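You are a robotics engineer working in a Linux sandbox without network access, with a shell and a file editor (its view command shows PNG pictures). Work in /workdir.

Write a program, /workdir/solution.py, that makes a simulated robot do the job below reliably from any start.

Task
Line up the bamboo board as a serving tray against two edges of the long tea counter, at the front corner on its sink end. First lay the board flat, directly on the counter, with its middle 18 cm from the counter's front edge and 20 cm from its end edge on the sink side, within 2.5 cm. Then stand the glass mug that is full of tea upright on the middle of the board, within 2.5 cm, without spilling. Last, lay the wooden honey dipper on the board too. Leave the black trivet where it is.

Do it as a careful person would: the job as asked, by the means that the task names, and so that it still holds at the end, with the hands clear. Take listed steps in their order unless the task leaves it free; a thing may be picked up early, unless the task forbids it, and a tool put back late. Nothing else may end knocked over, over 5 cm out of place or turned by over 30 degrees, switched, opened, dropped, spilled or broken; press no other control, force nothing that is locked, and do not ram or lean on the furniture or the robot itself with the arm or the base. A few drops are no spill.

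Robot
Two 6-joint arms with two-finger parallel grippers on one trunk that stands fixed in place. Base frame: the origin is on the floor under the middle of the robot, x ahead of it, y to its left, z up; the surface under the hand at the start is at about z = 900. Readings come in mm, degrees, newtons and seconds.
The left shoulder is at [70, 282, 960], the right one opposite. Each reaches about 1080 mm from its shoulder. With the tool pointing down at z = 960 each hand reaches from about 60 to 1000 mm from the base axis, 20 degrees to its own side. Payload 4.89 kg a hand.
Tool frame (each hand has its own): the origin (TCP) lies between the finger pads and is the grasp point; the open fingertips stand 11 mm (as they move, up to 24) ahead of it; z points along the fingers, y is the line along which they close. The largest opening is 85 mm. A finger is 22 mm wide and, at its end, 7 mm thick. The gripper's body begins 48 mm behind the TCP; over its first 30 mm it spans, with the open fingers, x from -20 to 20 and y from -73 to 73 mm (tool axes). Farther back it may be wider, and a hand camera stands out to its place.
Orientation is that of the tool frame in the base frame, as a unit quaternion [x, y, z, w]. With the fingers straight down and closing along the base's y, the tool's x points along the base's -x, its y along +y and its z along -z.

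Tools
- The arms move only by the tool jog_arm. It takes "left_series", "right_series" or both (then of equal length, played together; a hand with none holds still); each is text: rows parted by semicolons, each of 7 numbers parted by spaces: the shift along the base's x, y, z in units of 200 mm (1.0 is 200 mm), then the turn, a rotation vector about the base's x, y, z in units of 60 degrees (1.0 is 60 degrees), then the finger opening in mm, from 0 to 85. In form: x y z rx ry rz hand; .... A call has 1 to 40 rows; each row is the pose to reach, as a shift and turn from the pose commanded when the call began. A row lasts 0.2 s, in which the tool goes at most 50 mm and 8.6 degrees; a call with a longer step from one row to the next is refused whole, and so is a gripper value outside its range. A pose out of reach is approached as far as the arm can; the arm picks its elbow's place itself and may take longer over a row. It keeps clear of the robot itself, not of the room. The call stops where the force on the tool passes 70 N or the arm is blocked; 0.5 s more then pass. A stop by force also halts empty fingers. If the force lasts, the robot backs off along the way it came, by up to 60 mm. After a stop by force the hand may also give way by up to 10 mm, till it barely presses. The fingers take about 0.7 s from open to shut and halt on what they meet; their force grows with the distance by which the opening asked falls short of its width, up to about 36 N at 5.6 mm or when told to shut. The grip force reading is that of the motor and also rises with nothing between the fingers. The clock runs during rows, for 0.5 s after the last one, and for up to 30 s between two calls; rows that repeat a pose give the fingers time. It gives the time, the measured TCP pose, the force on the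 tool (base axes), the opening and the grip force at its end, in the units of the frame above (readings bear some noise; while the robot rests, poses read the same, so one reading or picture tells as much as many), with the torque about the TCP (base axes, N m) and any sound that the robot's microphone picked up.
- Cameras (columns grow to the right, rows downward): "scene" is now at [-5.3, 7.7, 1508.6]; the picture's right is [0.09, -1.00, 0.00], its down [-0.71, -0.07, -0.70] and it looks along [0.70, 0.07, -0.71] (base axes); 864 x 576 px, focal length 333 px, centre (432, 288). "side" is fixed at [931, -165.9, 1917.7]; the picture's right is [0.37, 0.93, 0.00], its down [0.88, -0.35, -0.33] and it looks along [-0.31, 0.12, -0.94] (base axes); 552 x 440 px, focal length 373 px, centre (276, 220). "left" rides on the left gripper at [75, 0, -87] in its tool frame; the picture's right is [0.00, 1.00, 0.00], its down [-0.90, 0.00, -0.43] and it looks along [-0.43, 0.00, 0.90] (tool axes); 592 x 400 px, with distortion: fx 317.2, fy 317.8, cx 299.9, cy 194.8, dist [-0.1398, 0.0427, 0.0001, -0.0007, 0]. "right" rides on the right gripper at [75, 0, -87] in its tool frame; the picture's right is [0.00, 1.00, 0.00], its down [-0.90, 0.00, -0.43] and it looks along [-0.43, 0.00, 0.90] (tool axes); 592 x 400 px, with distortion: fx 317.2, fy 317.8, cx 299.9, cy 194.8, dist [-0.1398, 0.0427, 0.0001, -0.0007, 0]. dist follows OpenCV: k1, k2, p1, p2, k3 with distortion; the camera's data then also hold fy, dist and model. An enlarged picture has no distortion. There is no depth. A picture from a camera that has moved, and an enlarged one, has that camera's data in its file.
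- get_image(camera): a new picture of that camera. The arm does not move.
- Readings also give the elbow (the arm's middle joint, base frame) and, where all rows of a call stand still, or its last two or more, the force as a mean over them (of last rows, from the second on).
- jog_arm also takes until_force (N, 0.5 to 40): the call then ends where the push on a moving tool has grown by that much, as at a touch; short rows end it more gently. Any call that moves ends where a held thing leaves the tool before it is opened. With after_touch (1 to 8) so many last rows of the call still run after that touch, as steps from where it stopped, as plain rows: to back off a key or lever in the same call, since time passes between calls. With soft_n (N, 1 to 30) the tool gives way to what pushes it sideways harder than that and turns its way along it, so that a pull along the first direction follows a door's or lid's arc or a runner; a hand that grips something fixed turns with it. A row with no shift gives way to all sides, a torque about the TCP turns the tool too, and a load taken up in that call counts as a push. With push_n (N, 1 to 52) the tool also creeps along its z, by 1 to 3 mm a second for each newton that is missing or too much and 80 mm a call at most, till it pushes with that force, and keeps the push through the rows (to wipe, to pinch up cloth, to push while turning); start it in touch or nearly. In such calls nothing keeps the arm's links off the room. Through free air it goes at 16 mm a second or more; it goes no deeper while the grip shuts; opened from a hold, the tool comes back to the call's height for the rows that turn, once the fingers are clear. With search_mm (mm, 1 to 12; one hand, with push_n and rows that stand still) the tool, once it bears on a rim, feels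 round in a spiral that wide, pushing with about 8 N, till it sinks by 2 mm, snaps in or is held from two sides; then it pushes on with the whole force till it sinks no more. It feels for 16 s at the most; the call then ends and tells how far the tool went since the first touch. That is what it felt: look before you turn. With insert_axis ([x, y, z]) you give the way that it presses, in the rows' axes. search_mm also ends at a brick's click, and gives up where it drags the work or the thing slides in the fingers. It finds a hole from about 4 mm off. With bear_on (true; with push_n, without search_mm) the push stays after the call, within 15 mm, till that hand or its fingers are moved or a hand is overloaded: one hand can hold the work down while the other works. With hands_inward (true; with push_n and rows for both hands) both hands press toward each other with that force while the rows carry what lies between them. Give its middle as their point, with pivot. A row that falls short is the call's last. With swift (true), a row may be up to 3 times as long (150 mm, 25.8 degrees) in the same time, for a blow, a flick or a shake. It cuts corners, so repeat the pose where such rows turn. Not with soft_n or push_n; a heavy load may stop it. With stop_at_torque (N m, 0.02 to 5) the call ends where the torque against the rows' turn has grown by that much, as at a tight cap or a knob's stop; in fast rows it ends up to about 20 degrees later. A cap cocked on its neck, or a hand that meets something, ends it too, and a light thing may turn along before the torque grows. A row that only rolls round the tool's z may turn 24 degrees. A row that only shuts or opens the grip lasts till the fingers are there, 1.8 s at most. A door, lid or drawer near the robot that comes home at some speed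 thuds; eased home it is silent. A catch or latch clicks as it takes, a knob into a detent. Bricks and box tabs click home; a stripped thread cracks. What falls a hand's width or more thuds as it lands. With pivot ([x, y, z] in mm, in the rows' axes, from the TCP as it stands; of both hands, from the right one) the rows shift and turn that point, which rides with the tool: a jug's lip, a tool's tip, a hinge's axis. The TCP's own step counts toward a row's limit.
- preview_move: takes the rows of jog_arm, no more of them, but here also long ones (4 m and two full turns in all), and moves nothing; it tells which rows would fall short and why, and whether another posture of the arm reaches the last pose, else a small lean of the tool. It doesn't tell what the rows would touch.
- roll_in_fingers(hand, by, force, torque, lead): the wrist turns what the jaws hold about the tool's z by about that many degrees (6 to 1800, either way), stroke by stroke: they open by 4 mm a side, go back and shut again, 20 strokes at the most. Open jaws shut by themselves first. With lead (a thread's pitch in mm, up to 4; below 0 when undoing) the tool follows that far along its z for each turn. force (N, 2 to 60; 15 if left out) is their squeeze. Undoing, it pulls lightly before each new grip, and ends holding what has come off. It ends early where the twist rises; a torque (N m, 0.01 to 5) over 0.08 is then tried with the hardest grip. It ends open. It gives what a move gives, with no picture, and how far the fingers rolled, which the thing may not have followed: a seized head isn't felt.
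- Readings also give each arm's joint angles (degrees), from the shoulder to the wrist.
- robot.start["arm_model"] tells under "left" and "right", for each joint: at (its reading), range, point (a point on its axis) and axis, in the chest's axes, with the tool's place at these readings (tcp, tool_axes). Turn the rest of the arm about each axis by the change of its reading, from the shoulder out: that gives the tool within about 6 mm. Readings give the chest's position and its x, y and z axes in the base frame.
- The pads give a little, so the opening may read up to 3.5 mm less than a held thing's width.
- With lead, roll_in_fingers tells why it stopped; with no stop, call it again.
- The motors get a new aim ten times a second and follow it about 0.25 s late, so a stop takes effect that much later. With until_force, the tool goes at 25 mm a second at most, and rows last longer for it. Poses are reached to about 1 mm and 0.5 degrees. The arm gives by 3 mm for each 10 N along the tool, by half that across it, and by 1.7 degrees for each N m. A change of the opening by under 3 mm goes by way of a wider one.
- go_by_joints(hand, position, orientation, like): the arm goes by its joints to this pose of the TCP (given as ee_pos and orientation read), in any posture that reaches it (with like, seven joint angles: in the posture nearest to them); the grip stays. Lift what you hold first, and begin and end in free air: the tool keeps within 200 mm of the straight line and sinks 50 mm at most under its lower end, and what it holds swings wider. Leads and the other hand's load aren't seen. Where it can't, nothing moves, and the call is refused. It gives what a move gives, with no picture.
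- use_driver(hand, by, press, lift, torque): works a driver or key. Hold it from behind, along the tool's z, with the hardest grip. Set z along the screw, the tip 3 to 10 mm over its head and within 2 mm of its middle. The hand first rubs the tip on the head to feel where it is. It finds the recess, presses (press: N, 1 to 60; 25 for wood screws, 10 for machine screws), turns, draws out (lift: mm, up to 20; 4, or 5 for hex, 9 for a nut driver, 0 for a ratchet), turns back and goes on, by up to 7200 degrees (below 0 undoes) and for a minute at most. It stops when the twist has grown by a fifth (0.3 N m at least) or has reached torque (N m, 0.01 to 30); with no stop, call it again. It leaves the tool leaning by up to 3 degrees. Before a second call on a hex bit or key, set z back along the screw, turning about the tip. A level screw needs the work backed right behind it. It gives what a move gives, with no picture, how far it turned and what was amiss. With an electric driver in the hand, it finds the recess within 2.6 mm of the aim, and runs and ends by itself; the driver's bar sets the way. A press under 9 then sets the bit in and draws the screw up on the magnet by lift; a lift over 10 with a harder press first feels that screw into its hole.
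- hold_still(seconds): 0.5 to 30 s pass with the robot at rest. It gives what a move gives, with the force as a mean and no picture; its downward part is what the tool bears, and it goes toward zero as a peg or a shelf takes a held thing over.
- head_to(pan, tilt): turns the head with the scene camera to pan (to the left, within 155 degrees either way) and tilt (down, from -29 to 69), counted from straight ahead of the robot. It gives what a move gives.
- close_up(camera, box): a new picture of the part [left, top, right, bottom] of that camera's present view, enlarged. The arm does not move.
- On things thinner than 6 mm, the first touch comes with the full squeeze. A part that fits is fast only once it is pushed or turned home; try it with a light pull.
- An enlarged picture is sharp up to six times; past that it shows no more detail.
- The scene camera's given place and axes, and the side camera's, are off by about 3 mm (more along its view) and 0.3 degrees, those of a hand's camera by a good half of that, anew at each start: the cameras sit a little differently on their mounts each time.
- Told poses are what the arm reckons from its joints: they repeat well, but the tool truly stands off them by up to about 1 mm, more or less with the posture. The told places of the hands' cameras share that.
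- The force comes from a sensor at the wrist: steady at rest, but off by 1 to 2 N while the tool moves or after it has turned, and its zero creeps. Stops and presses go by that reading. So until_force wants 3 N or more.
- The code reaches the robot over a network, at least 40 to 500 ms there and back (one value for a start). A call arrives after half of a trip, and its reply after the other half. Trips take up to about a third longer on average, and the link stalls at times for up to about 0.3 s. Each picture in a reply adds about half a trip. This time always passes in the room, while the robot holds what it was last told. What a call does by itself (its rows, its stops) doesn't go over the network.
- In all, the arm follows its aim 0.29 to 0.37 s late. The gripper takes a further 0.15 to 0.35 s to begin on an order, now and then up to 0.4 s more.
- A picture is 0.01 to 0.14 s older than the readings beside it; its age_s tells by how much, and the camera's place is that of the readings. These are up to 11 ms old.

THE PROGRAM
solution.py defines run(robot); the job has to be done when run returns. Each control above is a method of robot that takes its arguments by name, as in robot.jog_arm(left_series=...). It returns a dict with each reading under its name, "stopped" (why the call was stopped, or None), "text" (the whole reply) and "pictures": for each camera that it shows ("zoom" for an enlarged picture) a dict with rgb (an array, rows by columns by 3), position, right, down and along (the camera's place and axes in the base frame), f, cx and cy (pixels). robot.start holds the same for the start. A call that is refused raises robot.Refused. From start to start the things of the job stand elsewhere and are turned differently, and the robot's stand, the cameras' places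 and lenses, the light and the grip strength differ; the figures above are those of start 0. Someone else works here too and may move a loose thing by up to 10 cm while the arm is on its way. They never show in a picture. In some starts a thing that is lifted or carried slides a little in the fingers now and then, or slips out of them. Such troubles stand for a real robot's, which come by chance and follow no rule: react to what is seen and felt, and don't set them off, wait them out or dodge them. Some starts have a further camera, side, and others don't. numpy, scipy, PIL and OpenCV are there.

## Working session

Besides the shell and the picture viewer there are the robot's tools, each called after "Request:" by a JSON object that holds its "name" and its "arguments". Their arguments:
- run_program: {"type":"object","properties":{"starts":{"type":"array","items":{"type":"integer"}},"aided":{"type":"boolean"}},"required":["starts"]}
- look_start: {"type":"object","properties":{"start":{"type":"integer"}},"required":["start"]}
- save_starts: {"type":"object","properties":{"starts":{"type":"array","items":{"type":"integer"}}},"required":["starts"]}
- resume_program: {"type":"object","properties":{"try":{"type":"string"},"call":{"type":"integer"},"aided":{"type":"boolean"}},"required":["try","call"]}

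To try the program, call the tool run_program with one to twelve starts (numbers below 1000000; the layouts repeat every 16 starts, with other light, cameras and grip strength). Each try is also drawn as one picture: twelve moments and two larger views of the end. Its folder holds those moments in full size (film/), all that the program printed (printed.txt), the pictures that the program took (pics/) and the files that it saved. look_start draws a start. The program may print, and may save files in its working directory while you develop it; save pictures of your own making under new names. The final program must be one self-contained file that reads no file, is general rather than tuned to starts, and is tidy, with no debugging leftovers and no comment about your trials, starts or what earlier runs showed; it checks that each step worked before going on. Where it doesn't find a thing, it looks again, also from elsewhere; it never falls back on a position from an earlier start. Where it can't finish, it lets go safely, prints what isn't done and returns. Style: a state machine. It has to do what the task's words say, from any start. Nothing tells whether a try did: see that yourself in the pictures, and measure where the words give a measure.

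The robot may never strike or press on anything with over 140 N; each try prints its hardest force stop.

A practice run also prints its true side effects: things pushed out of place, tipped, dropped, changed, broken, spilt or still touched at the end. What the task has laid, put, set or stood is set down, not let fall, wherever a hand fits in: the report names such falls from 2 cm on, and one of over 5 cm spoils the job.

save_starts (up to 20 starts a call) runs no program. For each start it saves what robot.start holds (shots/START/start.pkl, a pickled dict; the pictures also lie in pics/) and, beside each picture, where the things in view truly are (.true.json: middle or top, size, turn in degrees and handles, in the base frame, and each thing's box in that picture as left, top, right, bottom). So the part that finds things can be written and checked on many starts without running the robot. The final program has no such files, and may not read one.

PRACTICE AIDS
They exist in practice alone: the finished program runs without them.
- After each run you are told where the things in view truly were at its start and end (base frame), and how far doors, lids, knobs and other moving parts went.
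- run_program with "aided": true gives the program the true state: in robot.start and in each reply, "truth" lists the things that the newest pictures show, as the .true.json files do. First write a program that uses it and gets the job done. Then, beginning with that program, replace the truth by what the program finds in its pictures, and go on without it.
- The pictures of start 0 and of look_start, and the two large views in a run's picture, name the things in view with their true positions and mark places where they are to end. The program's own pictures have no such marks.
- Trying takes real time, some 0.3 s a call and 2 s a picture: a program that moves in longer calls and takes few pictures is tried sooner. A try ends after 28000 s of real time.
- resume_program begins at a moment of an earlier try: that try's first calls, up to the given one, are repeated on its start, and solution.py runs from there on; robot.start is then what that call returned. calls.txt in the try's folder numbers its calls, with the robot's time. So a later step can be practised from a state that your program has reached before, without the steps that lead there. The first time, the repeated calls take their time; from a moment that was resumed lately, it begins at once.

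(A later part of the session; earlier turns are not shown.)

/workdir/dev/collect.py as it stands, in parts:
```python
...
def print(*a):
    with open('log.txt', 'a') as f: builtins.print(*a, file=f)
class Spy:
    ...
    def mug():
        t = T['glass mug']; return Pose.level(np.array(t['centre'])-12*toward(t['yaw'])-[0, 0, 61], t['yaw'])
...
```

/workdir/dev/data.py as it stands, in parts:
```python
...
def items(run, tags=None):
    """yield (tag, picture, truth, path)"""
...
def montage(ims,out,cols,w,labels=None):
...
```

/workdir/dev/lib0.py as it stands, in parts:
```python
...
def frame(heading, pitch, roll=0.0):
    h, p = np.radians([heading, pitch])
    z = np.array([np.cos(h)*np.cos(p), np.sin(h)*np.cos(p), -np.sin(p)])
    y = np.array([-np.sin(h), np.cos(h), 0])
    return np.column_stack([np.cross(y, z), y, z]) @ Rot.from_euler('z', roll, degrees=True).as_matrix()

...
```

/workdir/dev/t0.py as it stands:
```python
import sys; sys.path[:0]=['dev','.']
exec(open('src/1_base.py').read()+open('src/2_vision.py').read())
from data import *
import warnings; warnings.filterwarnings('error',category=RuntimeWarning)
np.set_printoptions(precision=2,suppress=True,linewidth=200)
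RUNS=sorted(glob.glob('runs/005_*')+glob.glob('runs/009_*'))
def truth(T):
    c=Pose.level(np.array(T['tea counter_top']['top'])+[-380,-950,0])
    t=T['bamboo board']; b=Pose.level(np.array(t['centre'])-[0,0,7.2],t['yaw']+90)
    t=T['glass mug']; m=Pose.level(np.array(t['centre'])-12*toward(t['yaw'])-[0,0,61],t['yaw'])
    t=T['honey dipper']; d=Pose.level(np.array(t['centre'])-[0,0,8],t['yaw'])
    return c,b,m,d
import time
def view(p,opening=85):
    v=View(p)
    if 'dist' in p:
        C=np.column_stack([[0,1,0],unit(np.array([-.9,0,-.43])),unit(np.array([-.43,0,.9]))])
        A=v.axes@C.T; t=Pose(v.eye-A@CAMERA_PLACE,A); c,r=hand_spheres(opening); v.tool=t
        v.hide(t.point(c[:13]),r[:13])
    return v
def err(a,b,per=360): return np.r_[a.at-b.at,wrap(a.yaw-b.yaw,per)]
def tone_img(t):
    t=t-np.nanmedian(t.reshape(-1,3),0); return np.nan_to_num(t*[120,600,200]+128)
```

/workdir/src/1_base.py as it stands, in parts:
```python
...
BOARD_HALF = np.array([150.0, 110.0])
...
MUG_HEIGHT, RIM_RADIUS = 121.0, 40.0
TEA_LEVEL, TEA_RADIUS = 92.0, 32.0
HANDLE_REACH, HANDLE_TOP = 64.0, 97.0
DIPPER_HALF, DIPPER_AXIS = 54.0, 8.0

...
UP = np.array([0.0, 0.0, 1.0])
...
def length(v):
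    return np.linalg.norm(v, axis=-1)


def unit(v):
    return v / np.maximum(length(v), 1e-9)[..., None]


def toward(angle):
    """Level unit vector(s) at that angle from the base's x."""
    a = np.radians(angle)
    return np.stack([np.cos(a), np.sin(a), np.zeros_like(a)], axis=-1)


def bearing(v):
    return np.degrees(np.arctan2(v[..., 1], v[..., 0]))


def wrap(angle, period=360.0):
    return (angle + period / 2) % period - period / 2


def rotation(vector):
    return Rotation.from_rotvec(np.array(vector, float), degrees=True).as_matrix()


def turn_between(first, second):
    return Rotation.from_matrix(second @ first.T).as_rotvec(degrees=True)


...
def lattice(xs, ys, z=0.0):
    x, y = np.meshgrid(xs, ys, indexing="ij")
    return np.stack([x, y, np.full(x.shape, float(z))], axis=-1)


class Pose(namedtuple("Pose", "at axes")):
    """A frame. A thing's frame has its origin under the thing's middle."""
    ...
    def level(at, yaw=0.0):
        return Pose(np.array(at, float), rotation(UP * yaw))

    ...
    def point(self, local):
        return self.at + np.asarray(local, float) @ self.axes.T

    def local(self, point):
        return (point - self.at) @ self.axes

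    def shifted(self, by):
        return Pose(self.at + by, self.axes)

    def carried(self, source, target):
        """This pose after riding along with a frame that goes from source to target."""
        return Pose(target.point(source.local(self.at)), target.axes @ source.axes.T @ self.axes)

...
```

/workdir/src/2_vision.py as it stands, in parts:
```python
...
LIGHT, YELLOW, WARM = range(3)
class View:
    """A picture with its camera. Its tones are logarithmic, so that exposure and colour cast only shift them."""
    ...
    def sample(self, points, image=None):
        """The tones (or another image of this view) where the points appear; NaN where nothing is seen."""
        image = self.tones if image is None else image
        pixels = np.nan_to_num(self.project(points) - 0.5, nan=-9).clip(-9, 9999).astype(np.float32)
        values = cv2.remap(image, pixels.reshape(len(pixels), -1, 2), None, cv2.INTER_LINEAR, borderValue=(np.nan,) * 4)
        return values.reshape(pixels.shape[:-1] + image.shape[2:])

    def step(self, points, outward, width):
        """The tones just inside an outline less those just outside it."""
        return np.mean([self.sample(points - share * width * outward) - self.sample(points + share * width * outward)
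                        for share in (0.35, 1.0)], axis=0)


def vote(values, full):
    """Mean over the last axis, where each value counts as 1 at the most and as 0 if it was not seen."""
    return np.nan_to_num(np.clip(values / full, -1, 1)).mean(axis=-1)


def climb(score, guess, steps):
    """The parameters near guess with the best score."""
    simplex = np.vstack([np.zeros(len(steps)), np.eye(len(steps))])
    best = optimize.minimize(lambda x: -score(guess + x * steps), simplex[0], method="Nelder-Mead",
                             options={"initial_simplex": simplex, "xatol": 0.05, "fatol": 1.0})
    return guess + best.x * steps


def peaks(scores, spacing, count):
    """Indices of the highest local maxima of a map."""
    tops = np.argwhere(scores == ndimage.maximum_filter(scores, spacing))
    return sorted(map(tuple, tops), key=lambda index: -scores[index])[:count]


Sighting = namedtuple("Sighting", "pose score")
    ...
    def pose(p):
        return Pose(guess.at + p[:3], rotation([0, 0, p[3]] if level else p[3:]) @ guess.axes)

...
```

View /workdir/pics/a.png

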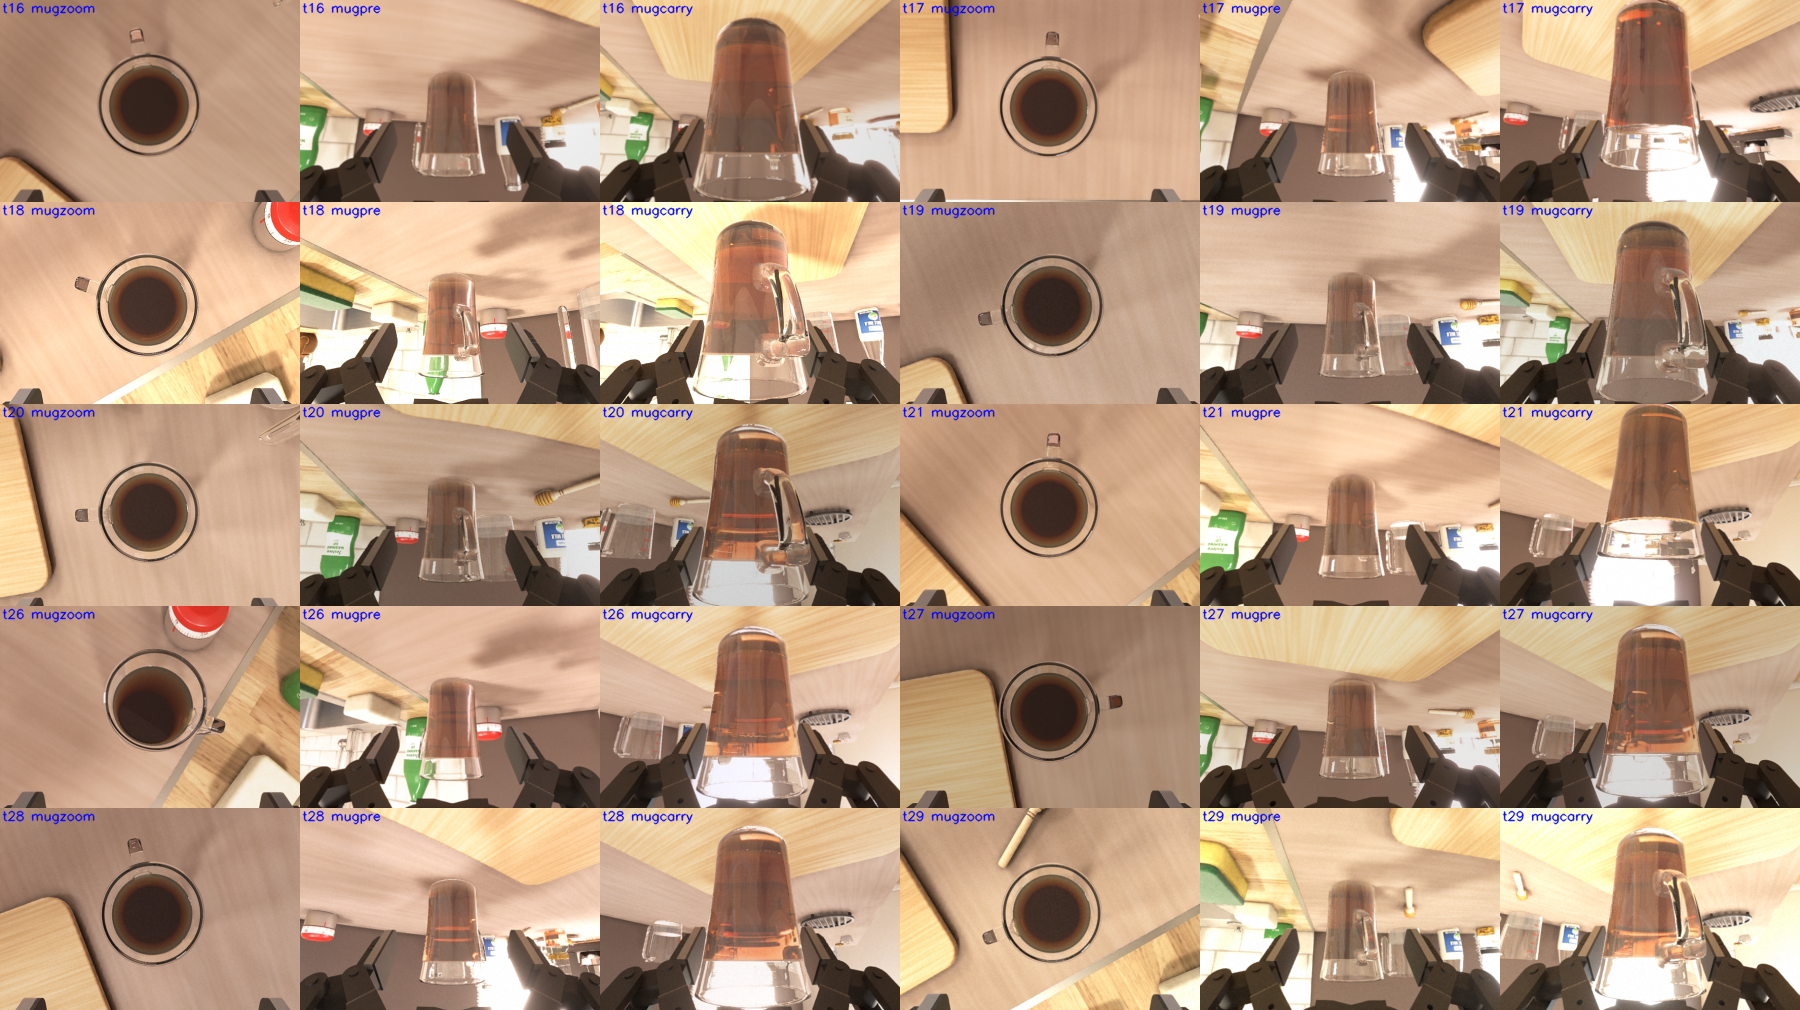

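```bash
cd /workdir && cat >> src/2_vision.py <<'EOF'

# The tea is a dark, warm column. From above, the mug's rim is a thin dark ring and its handle ends in a dark block.

def spot_mug(view, places, counter):
    """The likeliest of these places for the mug, best first."""
    inward = toward(bearing(places - view.eye))[..., None, :]
    aside = np.cross(UP, inward)

    def tones(sides, heights):
        side, height = np.array(list(product(sides, heights)), float).T[..., None]
        return view.sample(places[..., None, :] + side * aside + height * UP) - counter

    tea = tones((-22, -8, 8, 22), (15, 35, 55, 75, 90))
    likeness = vote(np.minimum.reduce([-0.2 - tea[..., LIGHT], 3 * (tea[..., WARM] + 0.12), 3 * (0.1 - tea[..., YELLOW])]), 0.2)
    shade = tea[..., LIGHT].mean(-1, keepdims=True)
    scores = np.minimum.reduce([likeness] + [vote(tones([side], (0, 20, 40, 60))[..., LIGHT] - shade, 0.5)
                                             for side in (-44, 44)])
    scores = ndimage.uniform_filter(scores, 3)
    options = [fit_mug_side(view, Pose.level(places[index])) for index in peaks(scores, 15, 3) if scores[index] > 0.2]
    DEBUG['s'] = [(round(float(scores[i]), 2), places[i]) for i in peaks(scores, 15, 3)]
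    return sorted((option for option in options if option.score > 0.35), key=lambda option: -option.score)


def mug_side_score(view, mug, width):
    eye = mug.local(view.eye)
    graze = np.degrees(np.arccos(min(TEA_RADIUS / length(eye[:2]), 1)))
    flank, foot = np.linspace(8, TEA_LEVEL - 4, 30), np.linspace(-0.8, 0.8, 20)
    heights = np.r_[flank, flank, np.full(len(foot), 2)]
    outward = toward(bearing(eye) + graze * np.r_[np.sign(flank), -np.sign(flank), foot])
    edge = outward * np.interp(heights, *MUG_PROFILE)[:, None] + heights[:, None] * UP
    outward[-len(foot):] -= UP
    return vote(view.step(mug.point(edge), unit(outward) @ mug.axes.T, width)[..., LIGHT], -0.4)


def fit_mug_side(view, guess):
    """The place of the standing mug by the outline of its tea."""
    def score(p):
        return mug_side_score(view, guess.shifted([*p, 0]), width)

    shift = np.zeros(2)
    for width in (14, 7, 4):
        shift = climb(score, shift, np.full(2, width / 2))
    return Sighting(guess.shifted([*shift, 0]), score(shift))


def mug_top_score(view, places, width):
    outward = toward(np.arange(0, 360, 7.5))
    rim = places[..., None, :] + UP * (MUG_HEIGHT - 2) + (RIM_RADIUS - 1.5) * outward
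    inner, middle, outer = (view.sample(rim + shift * outward)[..., LIGHT] for shift in (-width, 0, width))
    tea = view.step(places[..., None, :] + UP * TEA_LEVEL + TEA_RADIUS * outward, outward, width)
    return (vote(np.minimum(inner, outer) - middle, 0.4) + vote(tea[..., LIGHT], -0.5)) / 2


def fit_mug_top(view, guess):
    """The mug's pose from above; its x points to the handle."""
    places = guess.at + lattice(*[np.arange(-30, 31, 1.5)] * 2)
    at = places[peaks(mug_top_score(view, places, 3), 3, 1)[0]]
    at = at + [*climb(lambda p: mug_top_score(view, at + [*p, 0], 3), np.zeros(2), np.ones(2)), 0]
    yaws = np.arange(0, 360, 2)
    return Sighting(Pose.level(at, yaws[handle_scores(view, at, yaws).argmax()]), mug_top_score(view, at, 3))


def handle_scores(view, at, yaws):
    def light(reaches, sides):
        patch = lattice(reaches, sides, HANDLE_TOP - 12).reshape(-1, 3)
        return view.sample(at + patch @ rotation(yaws[:, None] * UP).swapaxes(1, 2))[..., LIGHT].mean(-1)

    block, middle = HANDLE_REACH - np.arange(1, 9), np.arange(-4, 5)
    around = np.sort([light(block, (8, 10)), light(block, (-8, -10)), light(HANDLE_REACH + np.array([3, 5]), middle)], axis=0)
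    return np.nan_to_num(around[0] - light(block, middle))

EOF
python3 - <<'EOF'
s=open('src/1_base.py').read()
s=s.replace("TEA_LEVEL, TEA_RADIUS = 92.0, 32.0\n","MUG_PROFILE = (0.0, 60.0, 85.0, 100.0, MUG_HEIGHT), (31.5, 32.0, 34.5, 36.0, RIM_RADIUS)\nTEA_LEVEL, TEA_RADIUS = 92.0, 32.0\n")
open('src/1_base.py','w').write(s)
EOF
cat >> dev/t0.py <<'EOF'
DEBUG={}
def places_for(c,b,cell=6):
    P=c.point(lattice(np.arange(20,740,cell),np.arange(20,1000,cell)))
    on=(abs(b.local(P)[...,:2])<BOARD_HALF).all(-1); P[on,2]=b.at[2]+15
    return P
def ref(v,c):
    return np.nanmedian(v.sample(c.point(lattice(np.arange(20,740,10),np.arange(20,1000,10)))).reshape(-1,3),0)
EOF
cat > dev/t2.py <<'EOF'
exec(open('dev/t0.py').read())
np.set_printoptions(precision=1)
for r in RUNS:
    D={tag:(view(p),T) for tag,p,T,_ in items(r,['zone0','zone1','zone2','mugzoom','mugtop','mugpre','endtop'])}
    out=[r[-2:]]
    for k in ('zone1','zone2'):
        v,T=D[k]; c,b,m,d=truth(T); t=time.time()
        o=spot_mug(v,places_for(c,b),ref(v,c)); t1=time.time()
        out+=[[s for s,_ in DEBUG['s']][:2],*['%s %.2f'%(err(s.pose,m)[:2].round(),s.score) for s in o]]
    for k in ('mugzoom','mugtop','endtop'):
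        if k not in D: continue
        v,T=D[k]; c,b,m,d=truth(T); s=fit_mug_top(v,m.shifted([11,-7,0])); y=np.arange(0,360,2); h=handle_scores(v,s.pose.at,y); near=abs(wrap(y-m.yaw))<15
        out+=['|',err(s.pose,m)[[0,1,3]].round(),'%.2f h%.2f/%.2f'%(s.score,h[near].max(),h[~near].max())]
    v,T=D['mugpre']; c,b,m,d=truth(T); s=fit_mug_side(v,m.shifted([3,-3,0])); out+=['|',err(s.pose,m)[:2],'%.2f'%s.score]
    print(*out)
print(t1-t)
EOF
python3 dev/t2.py 2>&1 | tail -20
```

```text
16 [0.94, 0.73] [ 3. -8.] 0.55 [267. 348.] 0.46 [326. 141.] 0.39 [0.99, 0.73] [ 0. -6.] 0.76 [565. 360.] 0.45 [538. -85.] 0.37 | [-0.  1. -8.] 0.80 h0.08/0.03 | [-1.  1. -8.] 0.79 h0.06/0.02 | [-5.  2.  0.] 0.84 h0.17/0.04 | [ 1.3 -4.1] 0.67
17 [0.94, 0.84] [ 9. -1.] 0.66 [287. 491.] 0.52 [0.97, 0.85] [29. -8.] 0.61 [563. 418.] 0.52 | [-2. -1. -1.] 0.82 h0.26/0.03 | [-2. -1. -1.] 0.78 h0.23/0.03 | [ 1. -4.  0.] 0.77 h0.17/0.05 | [9.2 4.2] 0.62
18 [0.85, 0.82] [216. 528.] 0.51 [17. -9.] 0.36 [0.89, 0.85] [ 6. -7.] 0.63 [549. 403.] 0.52 | [-1.  3.  1.] 0.83 h0.23/0.03 | [-1.  3.  1.] 0.78 h0.31/0.04 | [-1.  0.  1.] 0.80 h0.35/0.05 | [-0.   8.6] 0.32
19 [0.89, 0.53] [ 23. -10.] 0.68 [0.93, 0.52] [13. -8.] 0.57 | [2. 0. 2.] 0.80 h0.21/0.04 | [2. 0. 0.] 0.79 h0.31/0.03 | [-0.  2.  0.] 0.80 h0.37/0.07 | [19.8  2.1] 0.54
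20 [0.82, 0.81] [ 33. -18.] 0.61 [240. 432.] 0.48 [0.96, 0.83] [11. -7.] 0.70 [520. 393.] 0.48 | [-2. -3.  2.] 0.83 h0.27/0.02 | [-2. -2.  0.] 0.81 h0.38/0.01 | [2. 0. 2.] 0.85 h0.35/0.08 | [ 8.8 -1.5] 0.55
21 [0.99, 0.52] [18. -4.] 0.72 [19. -4.] 0.72 [264. 342.] 0.36 [0.99, 0.52] [19. -4.] 0.73 [555. 304.] 0.36 | [-0.  2. -2.] 0.81 h0.12/0.02 | [-0.  2.  0.] 0.78 h0.06/0.02 | [-0.  0.  1.] 0.73 h0.44/0.07 | [25.5  8.5] 0.66
22 [0.92, 0.52] [19. -4.] 0.52 [311. 352.] 0.51 [0.95, 0.52] [11. -2.] 0.59 [586. 459.] 0.51 | [2. 2. 2.] 0.81 h0.41/0.02 | [2. 2. 0.] 0.78 h0.39/0.02 | [-0.  2.  1.] 0.74 h0.29/0.04 | [ 7.  12.8] 0.59
23 [0.93, 0.47] [ 7. -4.] 0.49 [214. 287.] 0.39 [0.98, 0.55] [13. -3.] 0.76 | [ 5.  1. -2.] 0.84 h0.23/0.04 | [ 5.  1. -0.] 0.83 h0.28/0.02 | [1. 0. 0.] 0.82 h0.49/0.06 | [-0.8 15.4] 0.25
24 [0.94, 0.59] [17. -3.] 0.58 [0.95, 0.59] [ 3. -1.] 0.69 | [ 3.  0. -2.] 0.83 h0.27/0.01 | [ 3.  0. -2.] 0.80 h0.29/0.01 | [ 3. -0. -0.] 0.79 h0.41/0.07 | [-1.6 -1.9] 0.76
25 [0.93, 0.52] [16. -6.] 0.67 [326. 559.] 0.36 [0.96, 0.52] [ 9. -3.] 0.72 | [ 0. -1.  0.] 0.83 h0.17/0.09 | [ 1. -1.  0.] 0.78 h0.16/0.09 | [ 4.  3. -2.] 0.79 h0.32/0.06 | [19.9  1.7] 0.63
26 [0.74, 0.5] [-5.  5.] 0.52 [149. 380.] 0.37 [0.98, 0.56] [-1. -0.] 0.84 [531. 241.] 0.37 | [1. 1. 1.] 0.86 h0.61/0.11 | [1. 0. 1.] 0.72 h0.53/0.12 | [-2. -1.  1.] 0.85 h0.44/0.04 | [2.  9.3] 0.18
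27 [0.95, 0.53] [ 9. -0.] 0.65 [0.99, 0.53] [ 2. -1.] 0.82 | [ 0. -0.  0.] 0.52 h0.72/0.71 | [ 0. -0.  0.] 0.49 h0.66/0.58 | [-1. -1.  0.] 0.78 h0.22/0.07 | [21.9  8.7] 0.62
28 [0.92, 0.51] [-2.  0.] 0.61 [0.94, 0.52] [ 9. -1.] 0.70 | [ 2. -1.  2.] 0.82 h0.19/0.01 | [ 1. -1.  0.] 0.78 h0.22/0.04 | [-0.  0. -1.] 0.80 h0.17/0.02 | [1.7 1.4] 0.62
29 [0.85, 0.52] [23. -4.] 0.61 [0.98, 0.52] [12. -1.] 0.71 [651. 334.] 0.41 | [ 0. -1.  0.] 0.59 h0.54/0.22 | [ 0. -0.  0.] 0.59 h0.48/0.16 | [ 2. -0. -0.] 0.65 h0.45/0.04 | [25.   2.1] 0.59
30 [0.78, 0.48] [33. -8.] 0.59 [0.96, 0.55] [13.  1.] 0.77 | [-1.  2. -2.] 0.77 h0.22/0.03 | [-2.  2. -2.] 0.77 h0.37/0.03 | [-0. -2. -0.] 0.82 h0.37/0.08 | [19.5 -6.4] 0.70
31 [0.96, 0.54] [22. -6.] 0.62 [422. 367.] 0.55 [0.98, 0.54] [14. -5.] 0.85 [647. 435.] 0.56 | [  -1.    2. -133.] 0.74 h0.18/0.30 | [  -1.    2. -133.] 0.74 h0.10/0.29 | [-1.  2.  0.] 0.86 h0.73/0.08 | [ 7.3 -0.6] 0.71
0.20406103134155273
```

```bash
cd /workdir && cat > dev/t3.py <<'EOF'
exec(open('dev/t0.py').read())
H=[];S=[];Z=[];Q=[]
for r in RUNS:
    D={tag:(view(p),T) for tag,p,T,_ in items(r,['zone1','mugzoom','mugpre','held'])}
    v,T=D['mugzoom']; c,b,m,d=truth(T); s=fit_mug_top(v,m); f=Pose(s.pose.at,m.axes)
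    H.append(v.sample(f.point(lattice(np.arange(85,25,-.4),np.arange(-22,22,.4),85)),v.camera['rgb'].astype('f4')))
    for k,L in (('mugpre',S),('zone1',Z),('held',Q)):
        if k not in D: L.append(np.zeros((150,110,3))); continue
        v,T=D[k]; c,b,m,d=truth(T); a=np.cross(UP,toward(bearing(m.at-v.eye)))
        g=lattice(np.arange(125,-25,-1),np.arange(-55,55,1)); L.append(v.sample(m.at+g[...,:1]*UP+g[...,1:2]*a,v.camera['rgb'].astype('f4')))
montage(H+S+Z+Q,'pics/a.png',16,110)
EOF
python3 dev/t3.py 2>&1 | tail -20
```

```text
(no output)
```

View /workdir/pics/a.png

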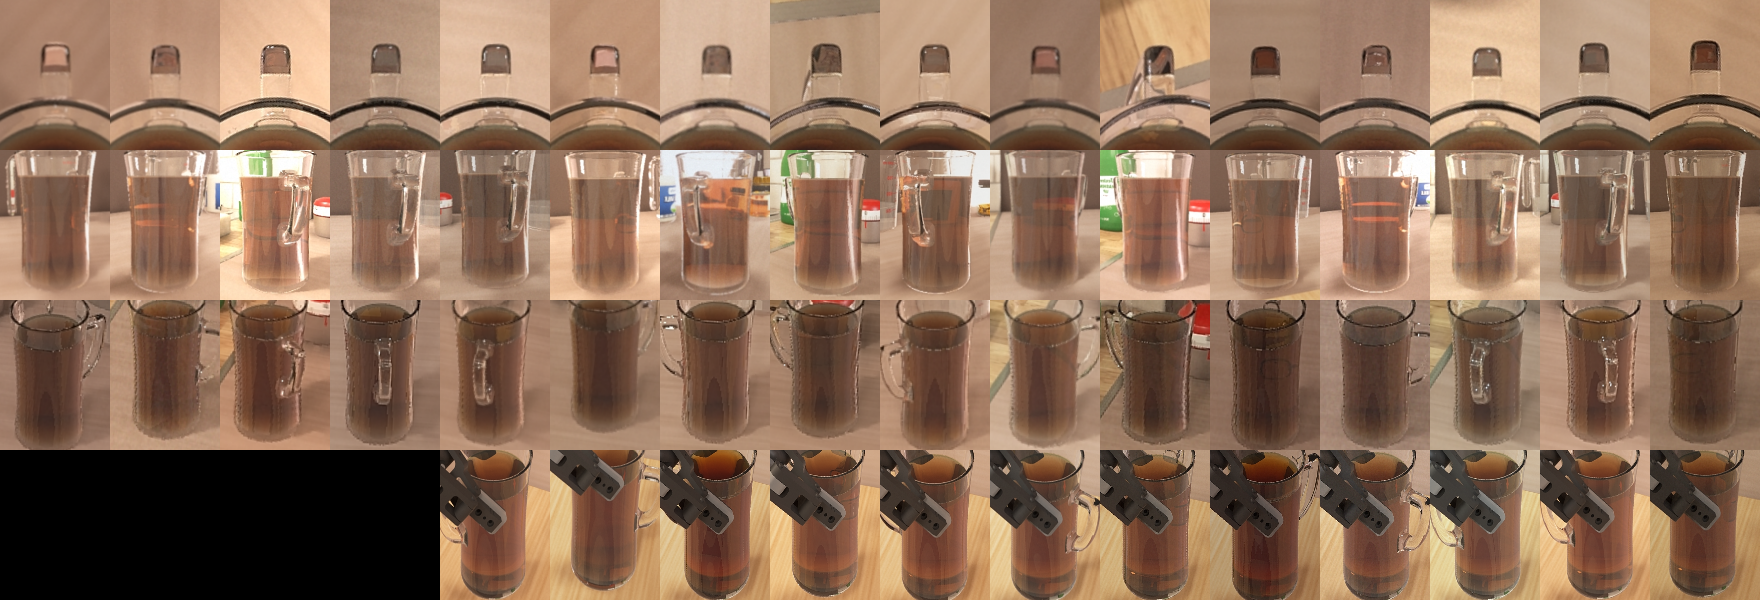

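```bash
cd /workdir && python3 - <<'EOF'
s=open('src/2_vision.py').read()
s=s[:s.index("# The tea is a dark")]
s+='''# The tea is a dark, warm column. From above, the mug's rim is a thin dark ring and its handle ends in a dark square.

def spot_mug(view, places, counter):
    """The likeliest of these places for the mug, best first."""
    aside = toward(bearing(places - view.eye) + 90)[..., None, :]

    def tones(sides, heights):
        side, height = np.array(list(product(sides, heights)), float).T[..., None]
        return view.sample(places[..., None, :] + side * aside + height * UP) - counter

    light, yellow, warm = np.moveaxis(tones((-20, -7, 7, 20), (5, 25, 45, 65, 85, 100)), -1, 0)
    likeness = vote(np.minimum.reduce([-0.2 - light, 3 * (warm + 0.12), 3 * (0.1 - yellow)]), 0.3)
    flanks = [vote(tones([side], (0, 20, 40, 60))[..., LIGHT] - light.mean(-1, keepdims=True), 0.6) for side in (-44, 44)]
    scores = ndimage.uniform_filter(np.minimum(likeness, 0.6 * likeness + 0.4 * np.minimum(*flanks)), 3)
    scores[np.minimum(*flanks) < 0.25] = 0
    return [Sighting(Pose.level(places[index]), scores[index]) for index in peaks(scores, 15, 3) if scores[index] > 0.3]


def mug_side_score(view, mug, width):
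    """How well the glass's outline, seen from the side, lies on edges that have the dark tea inside them."""
    eye = mug.local(view.eye)
    graze = np.degrees(np.arccos(min(TEA_RADIUS / length(eye[:2]), 1)))
    flank, foot = np.linspace(8, MUG_HEIGHT - 3, 36), np.linspace(-0.8, 0.8, 24)
    heights = np.r_[flank, flank, np.full(len(foot), 2)]
    outward = toward(bearing(eye) + graze * np.r_[np.sign(flank), -np.sign(flank), foot])
    edge = mug.point(outward * np.interp(heights, *MUG_PROFILE)[:, None] + heights[:, None] * UP)
    outward[-len(foot):] -= UP
    outward = unit(outward) @ mug.axes.T
    tea = heights < TEA_LEVEL
    return (vote(view.step(edge[tea], outward[tea], 14)[..., LIGHT], -0.5)
            + vote(length(view.step(edge, outward, width) * [1, 3, 1]), 0.3)) / 2


def fit_mug_side(view, guess, hinge=np.zeros(3)):
    """The mug's place at the guessed height and, given a hinge, its tilt about that axis."""
    def pose(p):
        return Pose(guess.at + [p[0], p[1], 0], rotation(hinge * p[2]) @ guess.axes)

    def score(p):
        return mug_side_score(view, pose(p), width)

    shift = np.zeros(3)
    for width in (8, 4, 2):
        shift = climb(score, shift, np.full(3, width))
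    return Sighting(pose(shift), score(shift))


def mug_top_score(view, places):
    outward = toward(np.arange(0, 360, 7.5))
    rim = places[..., None, :] + UP * (MUG_HEIGHT - 2) + (RIM_RADIUS - 1.5) * outward
    inner, middle, outer = (view.sample(rim + shift * outward)[..., LIGHT] for shift in (-3, 0, 3))
    tea = view.step(places[..., None, :] + UP * TEA_LEVEL + TEA_RADIUS * outward, outward, 3)
    return (vote(np.minimum(inner, outer) - middle, 0.4) + vote(tea[..., LIGHT], -0.5)) / 2


def handle_score(view, at, yaws):
    frames = rotation(yaws[:, None] * UP).swapaxes(1, 2)
    sides = []
    for normal in toward(np.arange(0, 360, 90)):
        line = HANDLE_END + 5 * normal + np.arange(-4, 5)[:, None] * np.cross(UP, normal)
        on, beyond = (view.sample(at + (line + shift * normal) @ frames)[..., LIGHT] for shift in (0, 3))
        sides.append(vote(beyond - on, 0.5))
    return np.mean(sides, axis=0) + np.min(sides, axis=0)


def fit_mug_top(view, guess):
    """The mug's pose from above; its x points to the handle."""
    places = guess.at + lattice(*[np.arange(-45, 46, 1.5)] * 2)
    at = places[peaks(mug_top_score(view, places), 3, 1)[0]]
    at = at + [*climb(lambda p: mug_top_score(view, at + [*p, 0]), np.zeros(2), np.ones(2)), 0]
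    yaws = np.arange(360)
    return Sighting(Pose.level(at, handle_score(view, at, yaws).argmax()), mug_top_score(view, at))

'''
open('src/2_vision.py','w').write(s)
s=open('src/1_base.py').read()
s=s.replace("HANDLE_REACH, HANDLE_TOP = 64.0, 97.0\n","HANDLE_END = np.array([61.5, 0.0, 85.0])\n")
open('src/1_base.py','w').write(s)
EOF
cat > dev/t2.py <<'EOF'
exec(open('dev/t0.py').read())
np.set_printoptions(precision=1)
for r in RUNS:
    D={tag:(view(p),T) for tag,p,T,_ in items(r,['zone0','zone1','zone2','mugzoom','mugtop','mugpre','endtop'])}
    out=[r[-2:]]
    for k in ('zone1','zone2'):
        v,T=D[k]; c,b,m,d=truth(T); t=time.time()
        o=spot_mug(v,places_for(c,b),ref(v,c)); t1=time.time()
        out+=[err(o[0].pose,m)[:2].round(),*['%.2f'%s.score for s in o[:2]]]
    for k in ('mugzoom',):
        v,T=D[k]; c,b,m,d=truth(T); s=fit_mug_top(v,m.shifted([11,-7,0])); y=np.arange(0,360,1); h=handle_score(v,s.pose.at,y); near=abs(wrap(y-m.yaw))<15
        out+=['|',err(s.pose,m)[[0,1,3]].round(),'%.2f h%.2f/%.2f'%(s.score,h[near].max(),h[~near].max())]
    v,T=D['mugpre']; c,b,m,d=truth(T); s=fit_mug_side(v,m.shifted([3,-3,0])); out+=['|',Pose.level(m.at,bearing(m.at-v.eye)).local(s.pose.at)[:2],'%.2f'%s.score]
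    for tag,p,T,_ in items(r,['held']):
        c,b,m,d=truth(T); y=T['tool']['axes'][:,1]; s=fit_mug_side(view(p),Pose.level(c.point([180,200,38])),y)
        out+=['| tl %.1f true %d fit %.1f'%(T['tool']['tl'],T['glass mug']['tilt'],turn_between(np.eye(3),s.pose.axes)@y),'%.2f'%s.score]
    print(*out)
print(t1-t)
EOF
python3 dev/t2.py 2>&1 | tail -20
```

```text
16 [-8. -7.] 0.91 0.81 [-10.  -7.] 0.94 0.80 | [-0.  1.  0.] 0.80 h0.83/0.03 | [ 9.8 -2.3] 0.76
17 [18. -4.] 0.92 0.88 [12. -5.] 0.93 0.88 | [-2. -1.  0.] 0.82 h1.46/0.06 | [ 1.2 -0.9] 0.73
18 [209. 528.] 0.87 0.84 [542. 403.] 0.87 0.85 | [-1.  3.  0.] 0.83 h1.80/0.13 | [10.  3.] 0.56
19 [ 8. -8.] 0.85 0.64 [ 8. -8.] 0.87 0.64 | [2. 0. 0.] 0.80 h1.84/0.05 | [ 9.8 -2.4] 0.69
20 [250. 430.] 0.86 0.78 [ 2. -6.] 0.95 0.86 | [-2. -3.  0.] 0.83 h1.96/0.03 | [13.8 -3. ] 0.73 | tl -7.6 true 7 fit -8.3 0.80 | tl 0.0 true 0 fit -8.9 0.82
21 [26. -8.] 0.95 0.55 [18. -5.] 0.97 0.59 | [-0.  2.  0.] 0.81 h1.57/0.06 | [ 6.2 -2.1] 0.78 | tl -5.1 true 3 fit -5.1 0.90 | tl 0.0 true 3 fit -0.4 0.90
22 [15.  0.] 0.91 0.62 [ 9. -1.] 0.96 0.62 | [2. 2. 1.] 0.81 h1.75/0.02 | [15.6 -1.3] 0.59 | tl 6.0 true 6 fit -3.0 0.89 | tl 0.0 true 0 fit -12.1 0.85
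23 [12. -1.] 0.90 0.63 [8. 0.] 0.95 0.63 | [ 5.  1. -0.] 0.84 h1.84/0.05 | [8.8 1. ] 0.65 | tl 3.6 true 3 fit 3.3 0.90 | tl 0.0 true 0 fit -1.5 0.89
24 [-2.  0.] 0.94 0.67 [-4. -1.] 0.95 0.67 | [ 3.  0. -0.] 0.83 h1.79/0.02 | [-1.6 -0.5] 0.81 | tl -3.8 true 4 fit -10.8 0.84 | tl 0.0 true 0 fit -9.2 0.83
25 [-0. -2.] 0.91 0.59 [-4.  0.] 0.95 0.60 | [ 0. -1.  0.] 0.83 h1.47/0.26 | [16.2 -1. ] 0.75 | tl 0.3 true 0 fit -8.3 0.83 | tl 0.0 true 0 fit -8.0 0.82
26 [ 1. -0.] 0.81 0.64 [-4. -2.] 0.94 0.64 | [1. 1. 1.] 0.86 h1.77/0.25 | [12.5 -0.9] 0.64 | tl -0.9 true 1 fit -2.1 0.90 | tl 0.0 true 0 fit -2.4 0.91
27 [-10.   2.] 0.88 0.62 [-4.  0.] 0.96 0.63 | [   0.   -0. -135.] 0.52 h0.66/1.15 | [-7.7  0. ] 0.72 | tl 8.4 true 8 fit 3.2 0.92 | tl 0.0 true 0 fit -7.3 0.89
28 [ 7. -3.] 0.91 0.58 [-4. -1.] 0.93 0.58 | [ 2. -1.  0.] 0.82 h1.45/0.40 | [ 0.9 -0.7] 0.75 | tl -4.1 true 4 fit -10.4 0.78 | tl 0.0 true 0 fit -8.2 0.80
29 [11. -2.] 0.84 0.59 [ 2. -0.] 0.95 0.59 | [ 0. -1.  0.] 0.59 h0.67/0.50 | [11.9 -2.8] 0.68 | tl 6.8 true 7 fit 4.7 0.88 | tl 0.0 true 0 fit -1.7 0.88
30 [-1.  4.] 0.74 0.62 [2. 6.] 0.93 0.62 | [-1.  2.  0.] 0.77 h1.89/0.04 | [18.6 -5. ] 0.73 | tl -2.0 true 2 fit -9.3 0.83 | tl 0.0 true 0 fit -3.1 0.85
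31 [11. -3.] 0.90 0.64 [ 2. -1.] 0.94 0.64 | [-1.  2.  0.] 0.74 h1.22/0.82 | [ 4.6 -2.3] 0.74 | tl -3.8 true 3 fit -8.8 0.87 | tl 0.0 true 1 fit -2.1 0.89
0.14037156105041504
```

```bash
cd /workdir && cat > dev/t3.py <<'EOF'
exec(open('dev/t0.py').read())
ims=[]
for r in RUNS[4:12:2]:
    tag,p,T,_=list(items(r,['held']))[1]
    v=view(p); c,b,m,d=truth(T); a=np.cross(UP,toward(bearing(m.at-v.eye)))
    g=lattice(np.arange(150,-40,-.4),np.arange(-60,60,.4)); P=m.at+g[...,:1]*UP+g[...,1:2]*a
    ims+=[v.sample(P,v.camera['rgb'].astype('f4')),tone_img(v.sample(P))]
montage(ims,'pics/a.png',8,230)
EOF
python3 dev/t3.py 2>&1 | tail -20
```

```text
(no output)
```

View /workdir/pics/a.png

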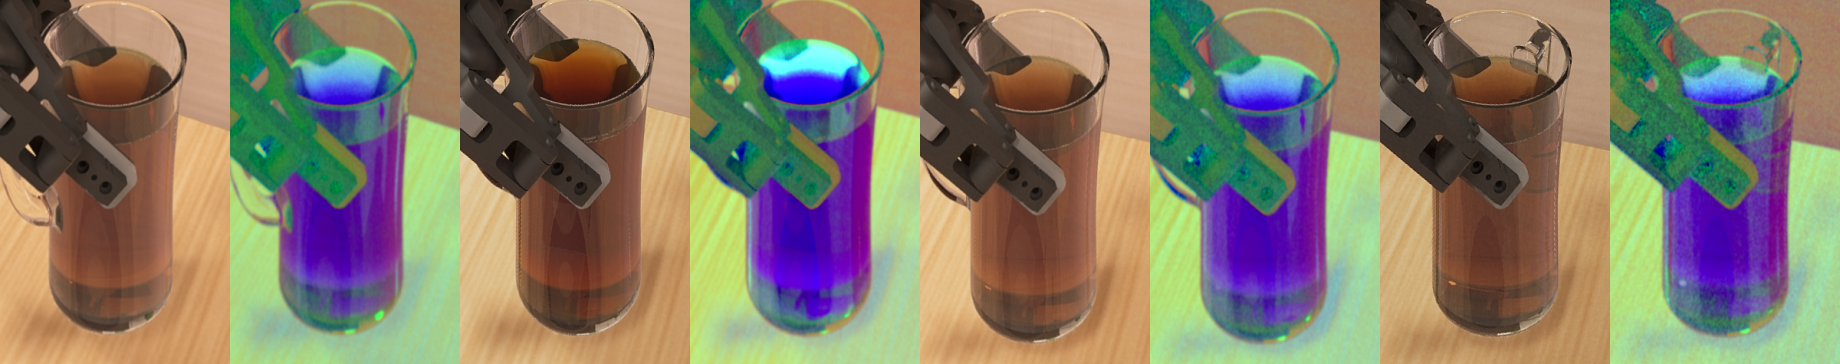

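```bash
cd /workdir && cat > dev/t3.py <<'EOF'
exec(open('dev/t0.py').read())
np.set_printoptions(precision=1)
zs=np.arange(2,92,5.); rs=np.arange(24,40,.25); A=[];B=[]
for r in RUNS:
    if r[-2:] in('17','19','21','31'): continue
    for tag,p,T,_ in items(r,['mugcarry','held']):
        if tag=='held' and T['tool']['tl']!=0: continue
        v=View(p); c,b,m,d=truth(T); e=m.local(v.eye); gz=np.degrees(np.arccos(32/length(e[:2]))); W=[]
        for s in (1,-1):
            o=toward(bearing(e)+s*gz)@m.axes.T
            P=m.at+zs[:,None,None]*UP+rs[None,:,None]*o
            st=v.step(P,o,1.5); W.append(rs[np.nan_to_num(st[...,0]+3*st[...,1]).argmin(1)])
        if tag=='held': B.append([W[0]-W[0][3],W[1]-W[1][3],(W[0]+W[1])/2])
        else: A.append(np.mean(W,0))
print(zs);print(np.median(A,0));print(np.median(B,0))
EOF
python3 dev/t3.py 2>&1 | tail -20
```

```text
[ 2.  7. 12. 17. 22. 27. 32. 37. 42. 47. 52. 57. 62. 67. 72. 77. 82. 87.]
[31.9 32.  31.9 32.1 32.4 32.4 31.9 30.6 30.8 30.6 30.9 31.4 32.8 32.6 32.7 30.4 31.  28.9]
[[-0.2  0.   0.   0.   0.  -0.1 -0.2 -0.2 -0.1 -0.1  0.8  4.2  5.1  2.8  3.8 -0.1 -1.9  0.5]
 [-0.2  0.   0.   0.   0.   0.  -0.2 -0.2 -0.1 -0.1  0.1  0.2  0.4  0.8  1.1  1.5  2.   2.4]
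 [32.4 32.6 32.8 32.8 32.6 32.6 32.5 32.3 32.8 32.6 33.1 34.6 35.8 34.7 35.4 31.7 32.6 34.2]]
```

```bash
cd /workdir && python3 - <<'EOF'
s=open('src/2_vision.py').read()
s=s[:s.index("# The tea is a dark")]
s+='''# The tea is a dark, warm column. From above, the mug's rim is a thin dark ring and its handle ends in a dark square.

def spot_mug(view, places, counter):
    """The likeliest of these places for the mug, best first."""
    aside = toward(bearing(places - view.eye) + 90)[..., None, :]

    def tones(sides, heights):
        side, height = np.array(list(product(sides, heights)), float).T[..., None]
        return view.sample(places[..., None, :] + side * aside + height * UP) - counter

    light, yellow, warm = np.moveaxis(tones((-20, -7, 7, 20), (5, 25, 45, 65, 85, 100)), -1, 0)
    likeness = vote(np.minimum.reduce([-0.2 - light, 3 * (warm + 0.12), 3 * (0.1 - yellow)]), 0.3)
    around = (tones([-44], (0, 20, 40, 60)), tones([44], (0, 20, 40, 60)), tones((-20, 0, 20), [-45]))
    relief = np.min([vote(patch[..., LIGHT] - light.mean(-1, keepdims=True), 0.6) for patch in around], axis=0)
    scores = ndimage.uniform_filter(np.minimum.reduce([likeness, 0.6 * likeness + 0.4 * relief, 2 * relief]), 3)
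    return [Sighting(Pose.level(places[index]), scores[index]) for index in peaks(scores, 15, 3) if scores[index] > 0.4]


def mug_outline(eye, sides, heights):
    """Points of the glass and their normals, in its frame. From eye, sides of -1 and 1 are its flanks."""
    outward = toward(bearing(eye) + sides * np.degrees(np.arccos(min(TEA_RADIUS / length(eye[:2]), 1))))
    return outward * np.interp(heights, *MUG_PROFILE)[:, None] + heights[:, None] * UP, outward


def fit_mug_side(view, guess):
    """The standing mug's place by its outline, which lies on edges that have the dark tea inside them."""
    flank, foot = np.linspace(8, MUG_HEIGHT - 3, 36), np.linspace(-0.8, 0.8, 24)
    sides, heights = np.r_[np.sign(flank), -np.sign(flank), foot], np.r_[flank, flank, np.full(len(foot), 3)]

    def score(shift):
        at = guess.at + [*shift, 0]
        edge, outward = mug_outline(view.eye - at, sides, heights)
        outward[-len(foot):] = unit(outward[-len(foot):] - UP)
        return (vote(view.step(at + edge, outward, 14)[heights < TEA_LEVEL, LIGHT], -0.5)
                + vote(length(view.step(at + edge, outward, width) * [1, 3, 1]), 0.3)) / 2

    best = np.zeros(2)
    for width in (8, 4, 2):
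        best = climb(score, best, np.full(2, width))
    return Sighting(guess.shifted([*best, 0]), score(best))


def fit_held_mug(view, upright, hand):
    """The mug's pose, by how far it has swung about the line between the pads. The hand hides much of one flank."""
    heights = np.arange(4, TEA_LEVEL - 3, 2.0)
    edge, outward = mug_outline(view.eye - upright.at, np.repeat([1, -1], len(heights)), np.tile(heights, 2))
    seen = (outward @ hand.axes[:, 2] > 0) | (edge[:, 2] < 40)
    play = np.arange(-16, 16.1, 0.5)[:, None, None] * toward(bearing(upright.at - view.eye) + 90)
    options = []
    for tilt in np.arange(-25, 25.1, 0.5):
        swing = rotation(hand.axes[:, 1] * tilt)
        mug = upright.carried(hand, Pose(hand.at, swing @ hand.axes))
        steps = view.step(mug.at + edge[seen] @ swing.T + play, outward[seen] @ swing.T, 2)
        options.append(Sighting(mug, vote(steps @ [1, 3, 0], -1.2).max()))
    return max(options, key=lambda option: option.score)


def mug_top_score(view, places):
    outward = toward(np.arange(0, 360, 7.5))
    rim = places[..., None, :] + UP * (MUG_HEIGHT - 2) + (RIM_RADIUS - 1.5) * outward
    inner, middle, outer = (view.sample(rim + shift * outward)[..., LIGHT] for shift in (-3, 0, 3))
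    tea = view.step(places[..., None, :] + UP * TEA_LEVEL + TEA_RADIUS * outward, outward, 3)
    return (vote(np.minimum(inner, outer) - middle, 0.4) + vote(tea[..., LIGHT], -0.5)) / 2


def handle_score(view, at, yaws):
    frames = rotation(yaws[:, None] * UP).swapaxes(1, 2)
    sides = []
    for normal in toward(np.arange(0, 360, 90)):
        line = HANDLE_END + 5 * normal + np.arange(-4, 5)[:, None] * np.cross(UP, normal)
        on, beyond = (view.sample(at + (line + shift * normal) @ frames)[..., LIGHT] for shift in (0, 3))
        sides.append(vote(beyond - on, 0.5))
    return np.mean(sides, axis=0) + np.min(sides, axis=0)


def fit_mug_top(view, guess):
    """The mug's pose from above; its x points to the handle."""
    places = guess.at + lattice(*[np.arange(-45, 46, 1.5)] * 2)
    at = places[peaks(mug_top_score(view, places), 3, 1)[0]]
    at = climb(lambda place: mug_top_score(view, place), at, np.array([1, 1, 6]))
    yaw = handle_score(view, at, np.arange(360)).argmax()
    DEBUG['at'] = at
    return Sighting(Pose.level([*at[:2], guess.at[2]], yaw), mug_top_score(view, at))

'''
open('src/2_vision.py','w').write(s)
s=open('src/1_base.py').read()
s=s.replace("(0.0, 60.0, 85.0, 100.0, MUG_HEIGHT), (31.5, 32.0, 34.5, 36.0, RIM_RADIUS)","(0.0, 50.0, 70.0, 100.0, MUG_HEIGHT), (32.4, 32.4, 33.4, 36.2, RIM_RADIUS)")
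open('src/1_base.py','w').write(s)
s=open('dev/t2.py').read()
s=s.replace("s=fit_mug_side(view(p),Pose.level(c.point([180,200,38])),y)","s=fit_held_mug(view(p),Pose.level(T['tool']['at']+9*toward(60)-91*UP),Pose(T['tool']['at'],T['tool']['axes']))").replace("handle_score(v,s.pose.at,y)","handle_score(v,DEBUG['at'],y)").replace("[[0,1,3]].round(),'%.2f h","[[0,1,3]].round(),round(DEBUG['at'][2]-900),'%.2f h")
open('dev/t2.py','w').write(s)
EOF
python3 dev/t2.py 2>&1 | tail -20
```

```text
16 [-8. -7.] 0.91 0.81 [-10.  -7.] 0.94 0.80 | [-0.  1.  0.] 3 0.83 h0.97/0.03 | [12.4 -2.2] 0.76
17 [18. -4.] 0.92 0.88 [12. -5.] 0.93 0.88 | [-2. -1.  0.] 1 0.82 h1.41/0.06 | [ 6.4 -1.6] 0.72
18 [209. 528.] 0.87 0.84 [542. 403.] 0.87 0.85 | [-1.  3.  0.] 1 0.84 h1.70/0.13 | [15.1  2.9] 0.57
19 [ 8. -8.] 0.85 0.60 [ 8. -8.] 0.87 0.60 | [2. 0. 0.] 3 0.83 h1.52/0.04 | [12.7 -2.3] 0.69
20 [250. 430.] 0.86 0.78 [ 2. -6.] 0.95 0.86 | [-2. -2.  0.] 2 0.85 h1.87/0.04 | [15.4 -2.9] 0.75 | tl -7.6 true 7 fit -7.5 0.59 | tl 0.0 true 0 fit 0.0 0.76
21 [26. -8.] 0.95 0.51 [18. -5.] 0.97 0.58 | [-0.  2.  0.] 1 0.81 h1.55/0.06 | [ 6.3 -1.5] 0.78 | tl -5.1 true 3 fit -2.5 0.52 | tl 0.0 true 3 fit 2.5 0.60
22 [15.  0.] 0.91 0.61 [ 9. -1.] 0.96 0.61 | [2. 2. 1.] 0 0.81 h1.75/0.03 | [15.1 -1.6] 0.61 | tl 6.0 true 6 fit 6.0 0.86 | tl 0.0 true 0 fit 0.0 0.83
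23 [12. -1.] 0.90 0.56 [8. 0.] 0.95 0.57 | [5. 1. 1.] 2 0.85 h1.84/0.04 | [11.  1.] 0.66 | tl 3.6 true 3 fit 3.5 0.77 | tl 0.0 true 0 fit 0.0 0.76
24 [-2.  0.] 0.94 0.61 [-4. -1.] 0.95 0.61 | [ 3.  0. -0.] 2 0.85 h1.55/0.02 | [-1.7 -0.6] 0.81 | tl -3.8 true 4 fit -3.0 0.77 | tl 0.0 true 0 fit 0.5 0.76
25 [-0. -2.] 0.91 0.58 [-4.  0.] 0.95 0.58 | [ 0. -1.  0.] 0 0.83 h1.48/0.26 | [18.4 -0.8] 0.75 | tl 0.3 true 0 fit 1.0 0.52 | tl 0.0 true 0 fit 1.0 0.52
26 [ 1. -0.] 0.81 0.61 [-4. -2.] 0.94 0.61 | [2. 1. 1.] 0 0.86 h1.83/0.25 | [16.6 -0.8] 0.64 | tl -0.9 true 1 fit -0.5 0.78 | tl 0.0 true 0 fit 0.0 0.78
27 [-10.   2.] 0.88 0.54 [-4.  0.] 0.96 0.55 | [ 0. -0. -1.] -4 0.80 h1.84/1.17 | [11.7 -2. ] 0.79 | tl 8.4 true 8 fit 9.0 0.87 | tl 0.0 true 0 fit 1.0 0.79
28 [ 7. -3.] 0.91 0.54 [-4. -1.] 0.93 0.53 | [ 2. -1.  0.] 2 0.83 h1.32/0.38 | [ 6.3 -0.5] 0.71 | tl -4.1 true 4 fit -3.0 0.56 | tl 0.0 true 0 fit 0.5 0.56
29 [11. -2.] 0.84 0.55 [ 2. -0.] 0.95 0.55 | [ 1. -0.  0.] -3 0.82 h1.80/0.49 | [13.9 -2.8] 0.68 | tl 6.8 true 7 fit 7.0 0.71 | tl 0.0 true 0 fit 0.0 0.75
30 [-1.  4.] 0.74 0.48 [2. 6.] 0.93 0.57 | [-1.  2.  0.] 3 0.84 h1.89/0.04 | [19.6 -5.2] 0.72 | tl -2.0 true 2 fit -2.0 0.74 | tl 0.0 true 0 fit 0.0 0.73
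31 [11. -3.] 0.90 0.62 [ 2. -1.] 0.94 0.62 | [-0.  2. -1.] 4 0.85 h1.77/0.85 | [ 9.2 -3. ] 0.74 | tl -3.8 true 3 fit -2.5 0.77 | tl 0.0 true 1 fit 1.0 0.78
0.18544888496398926
```

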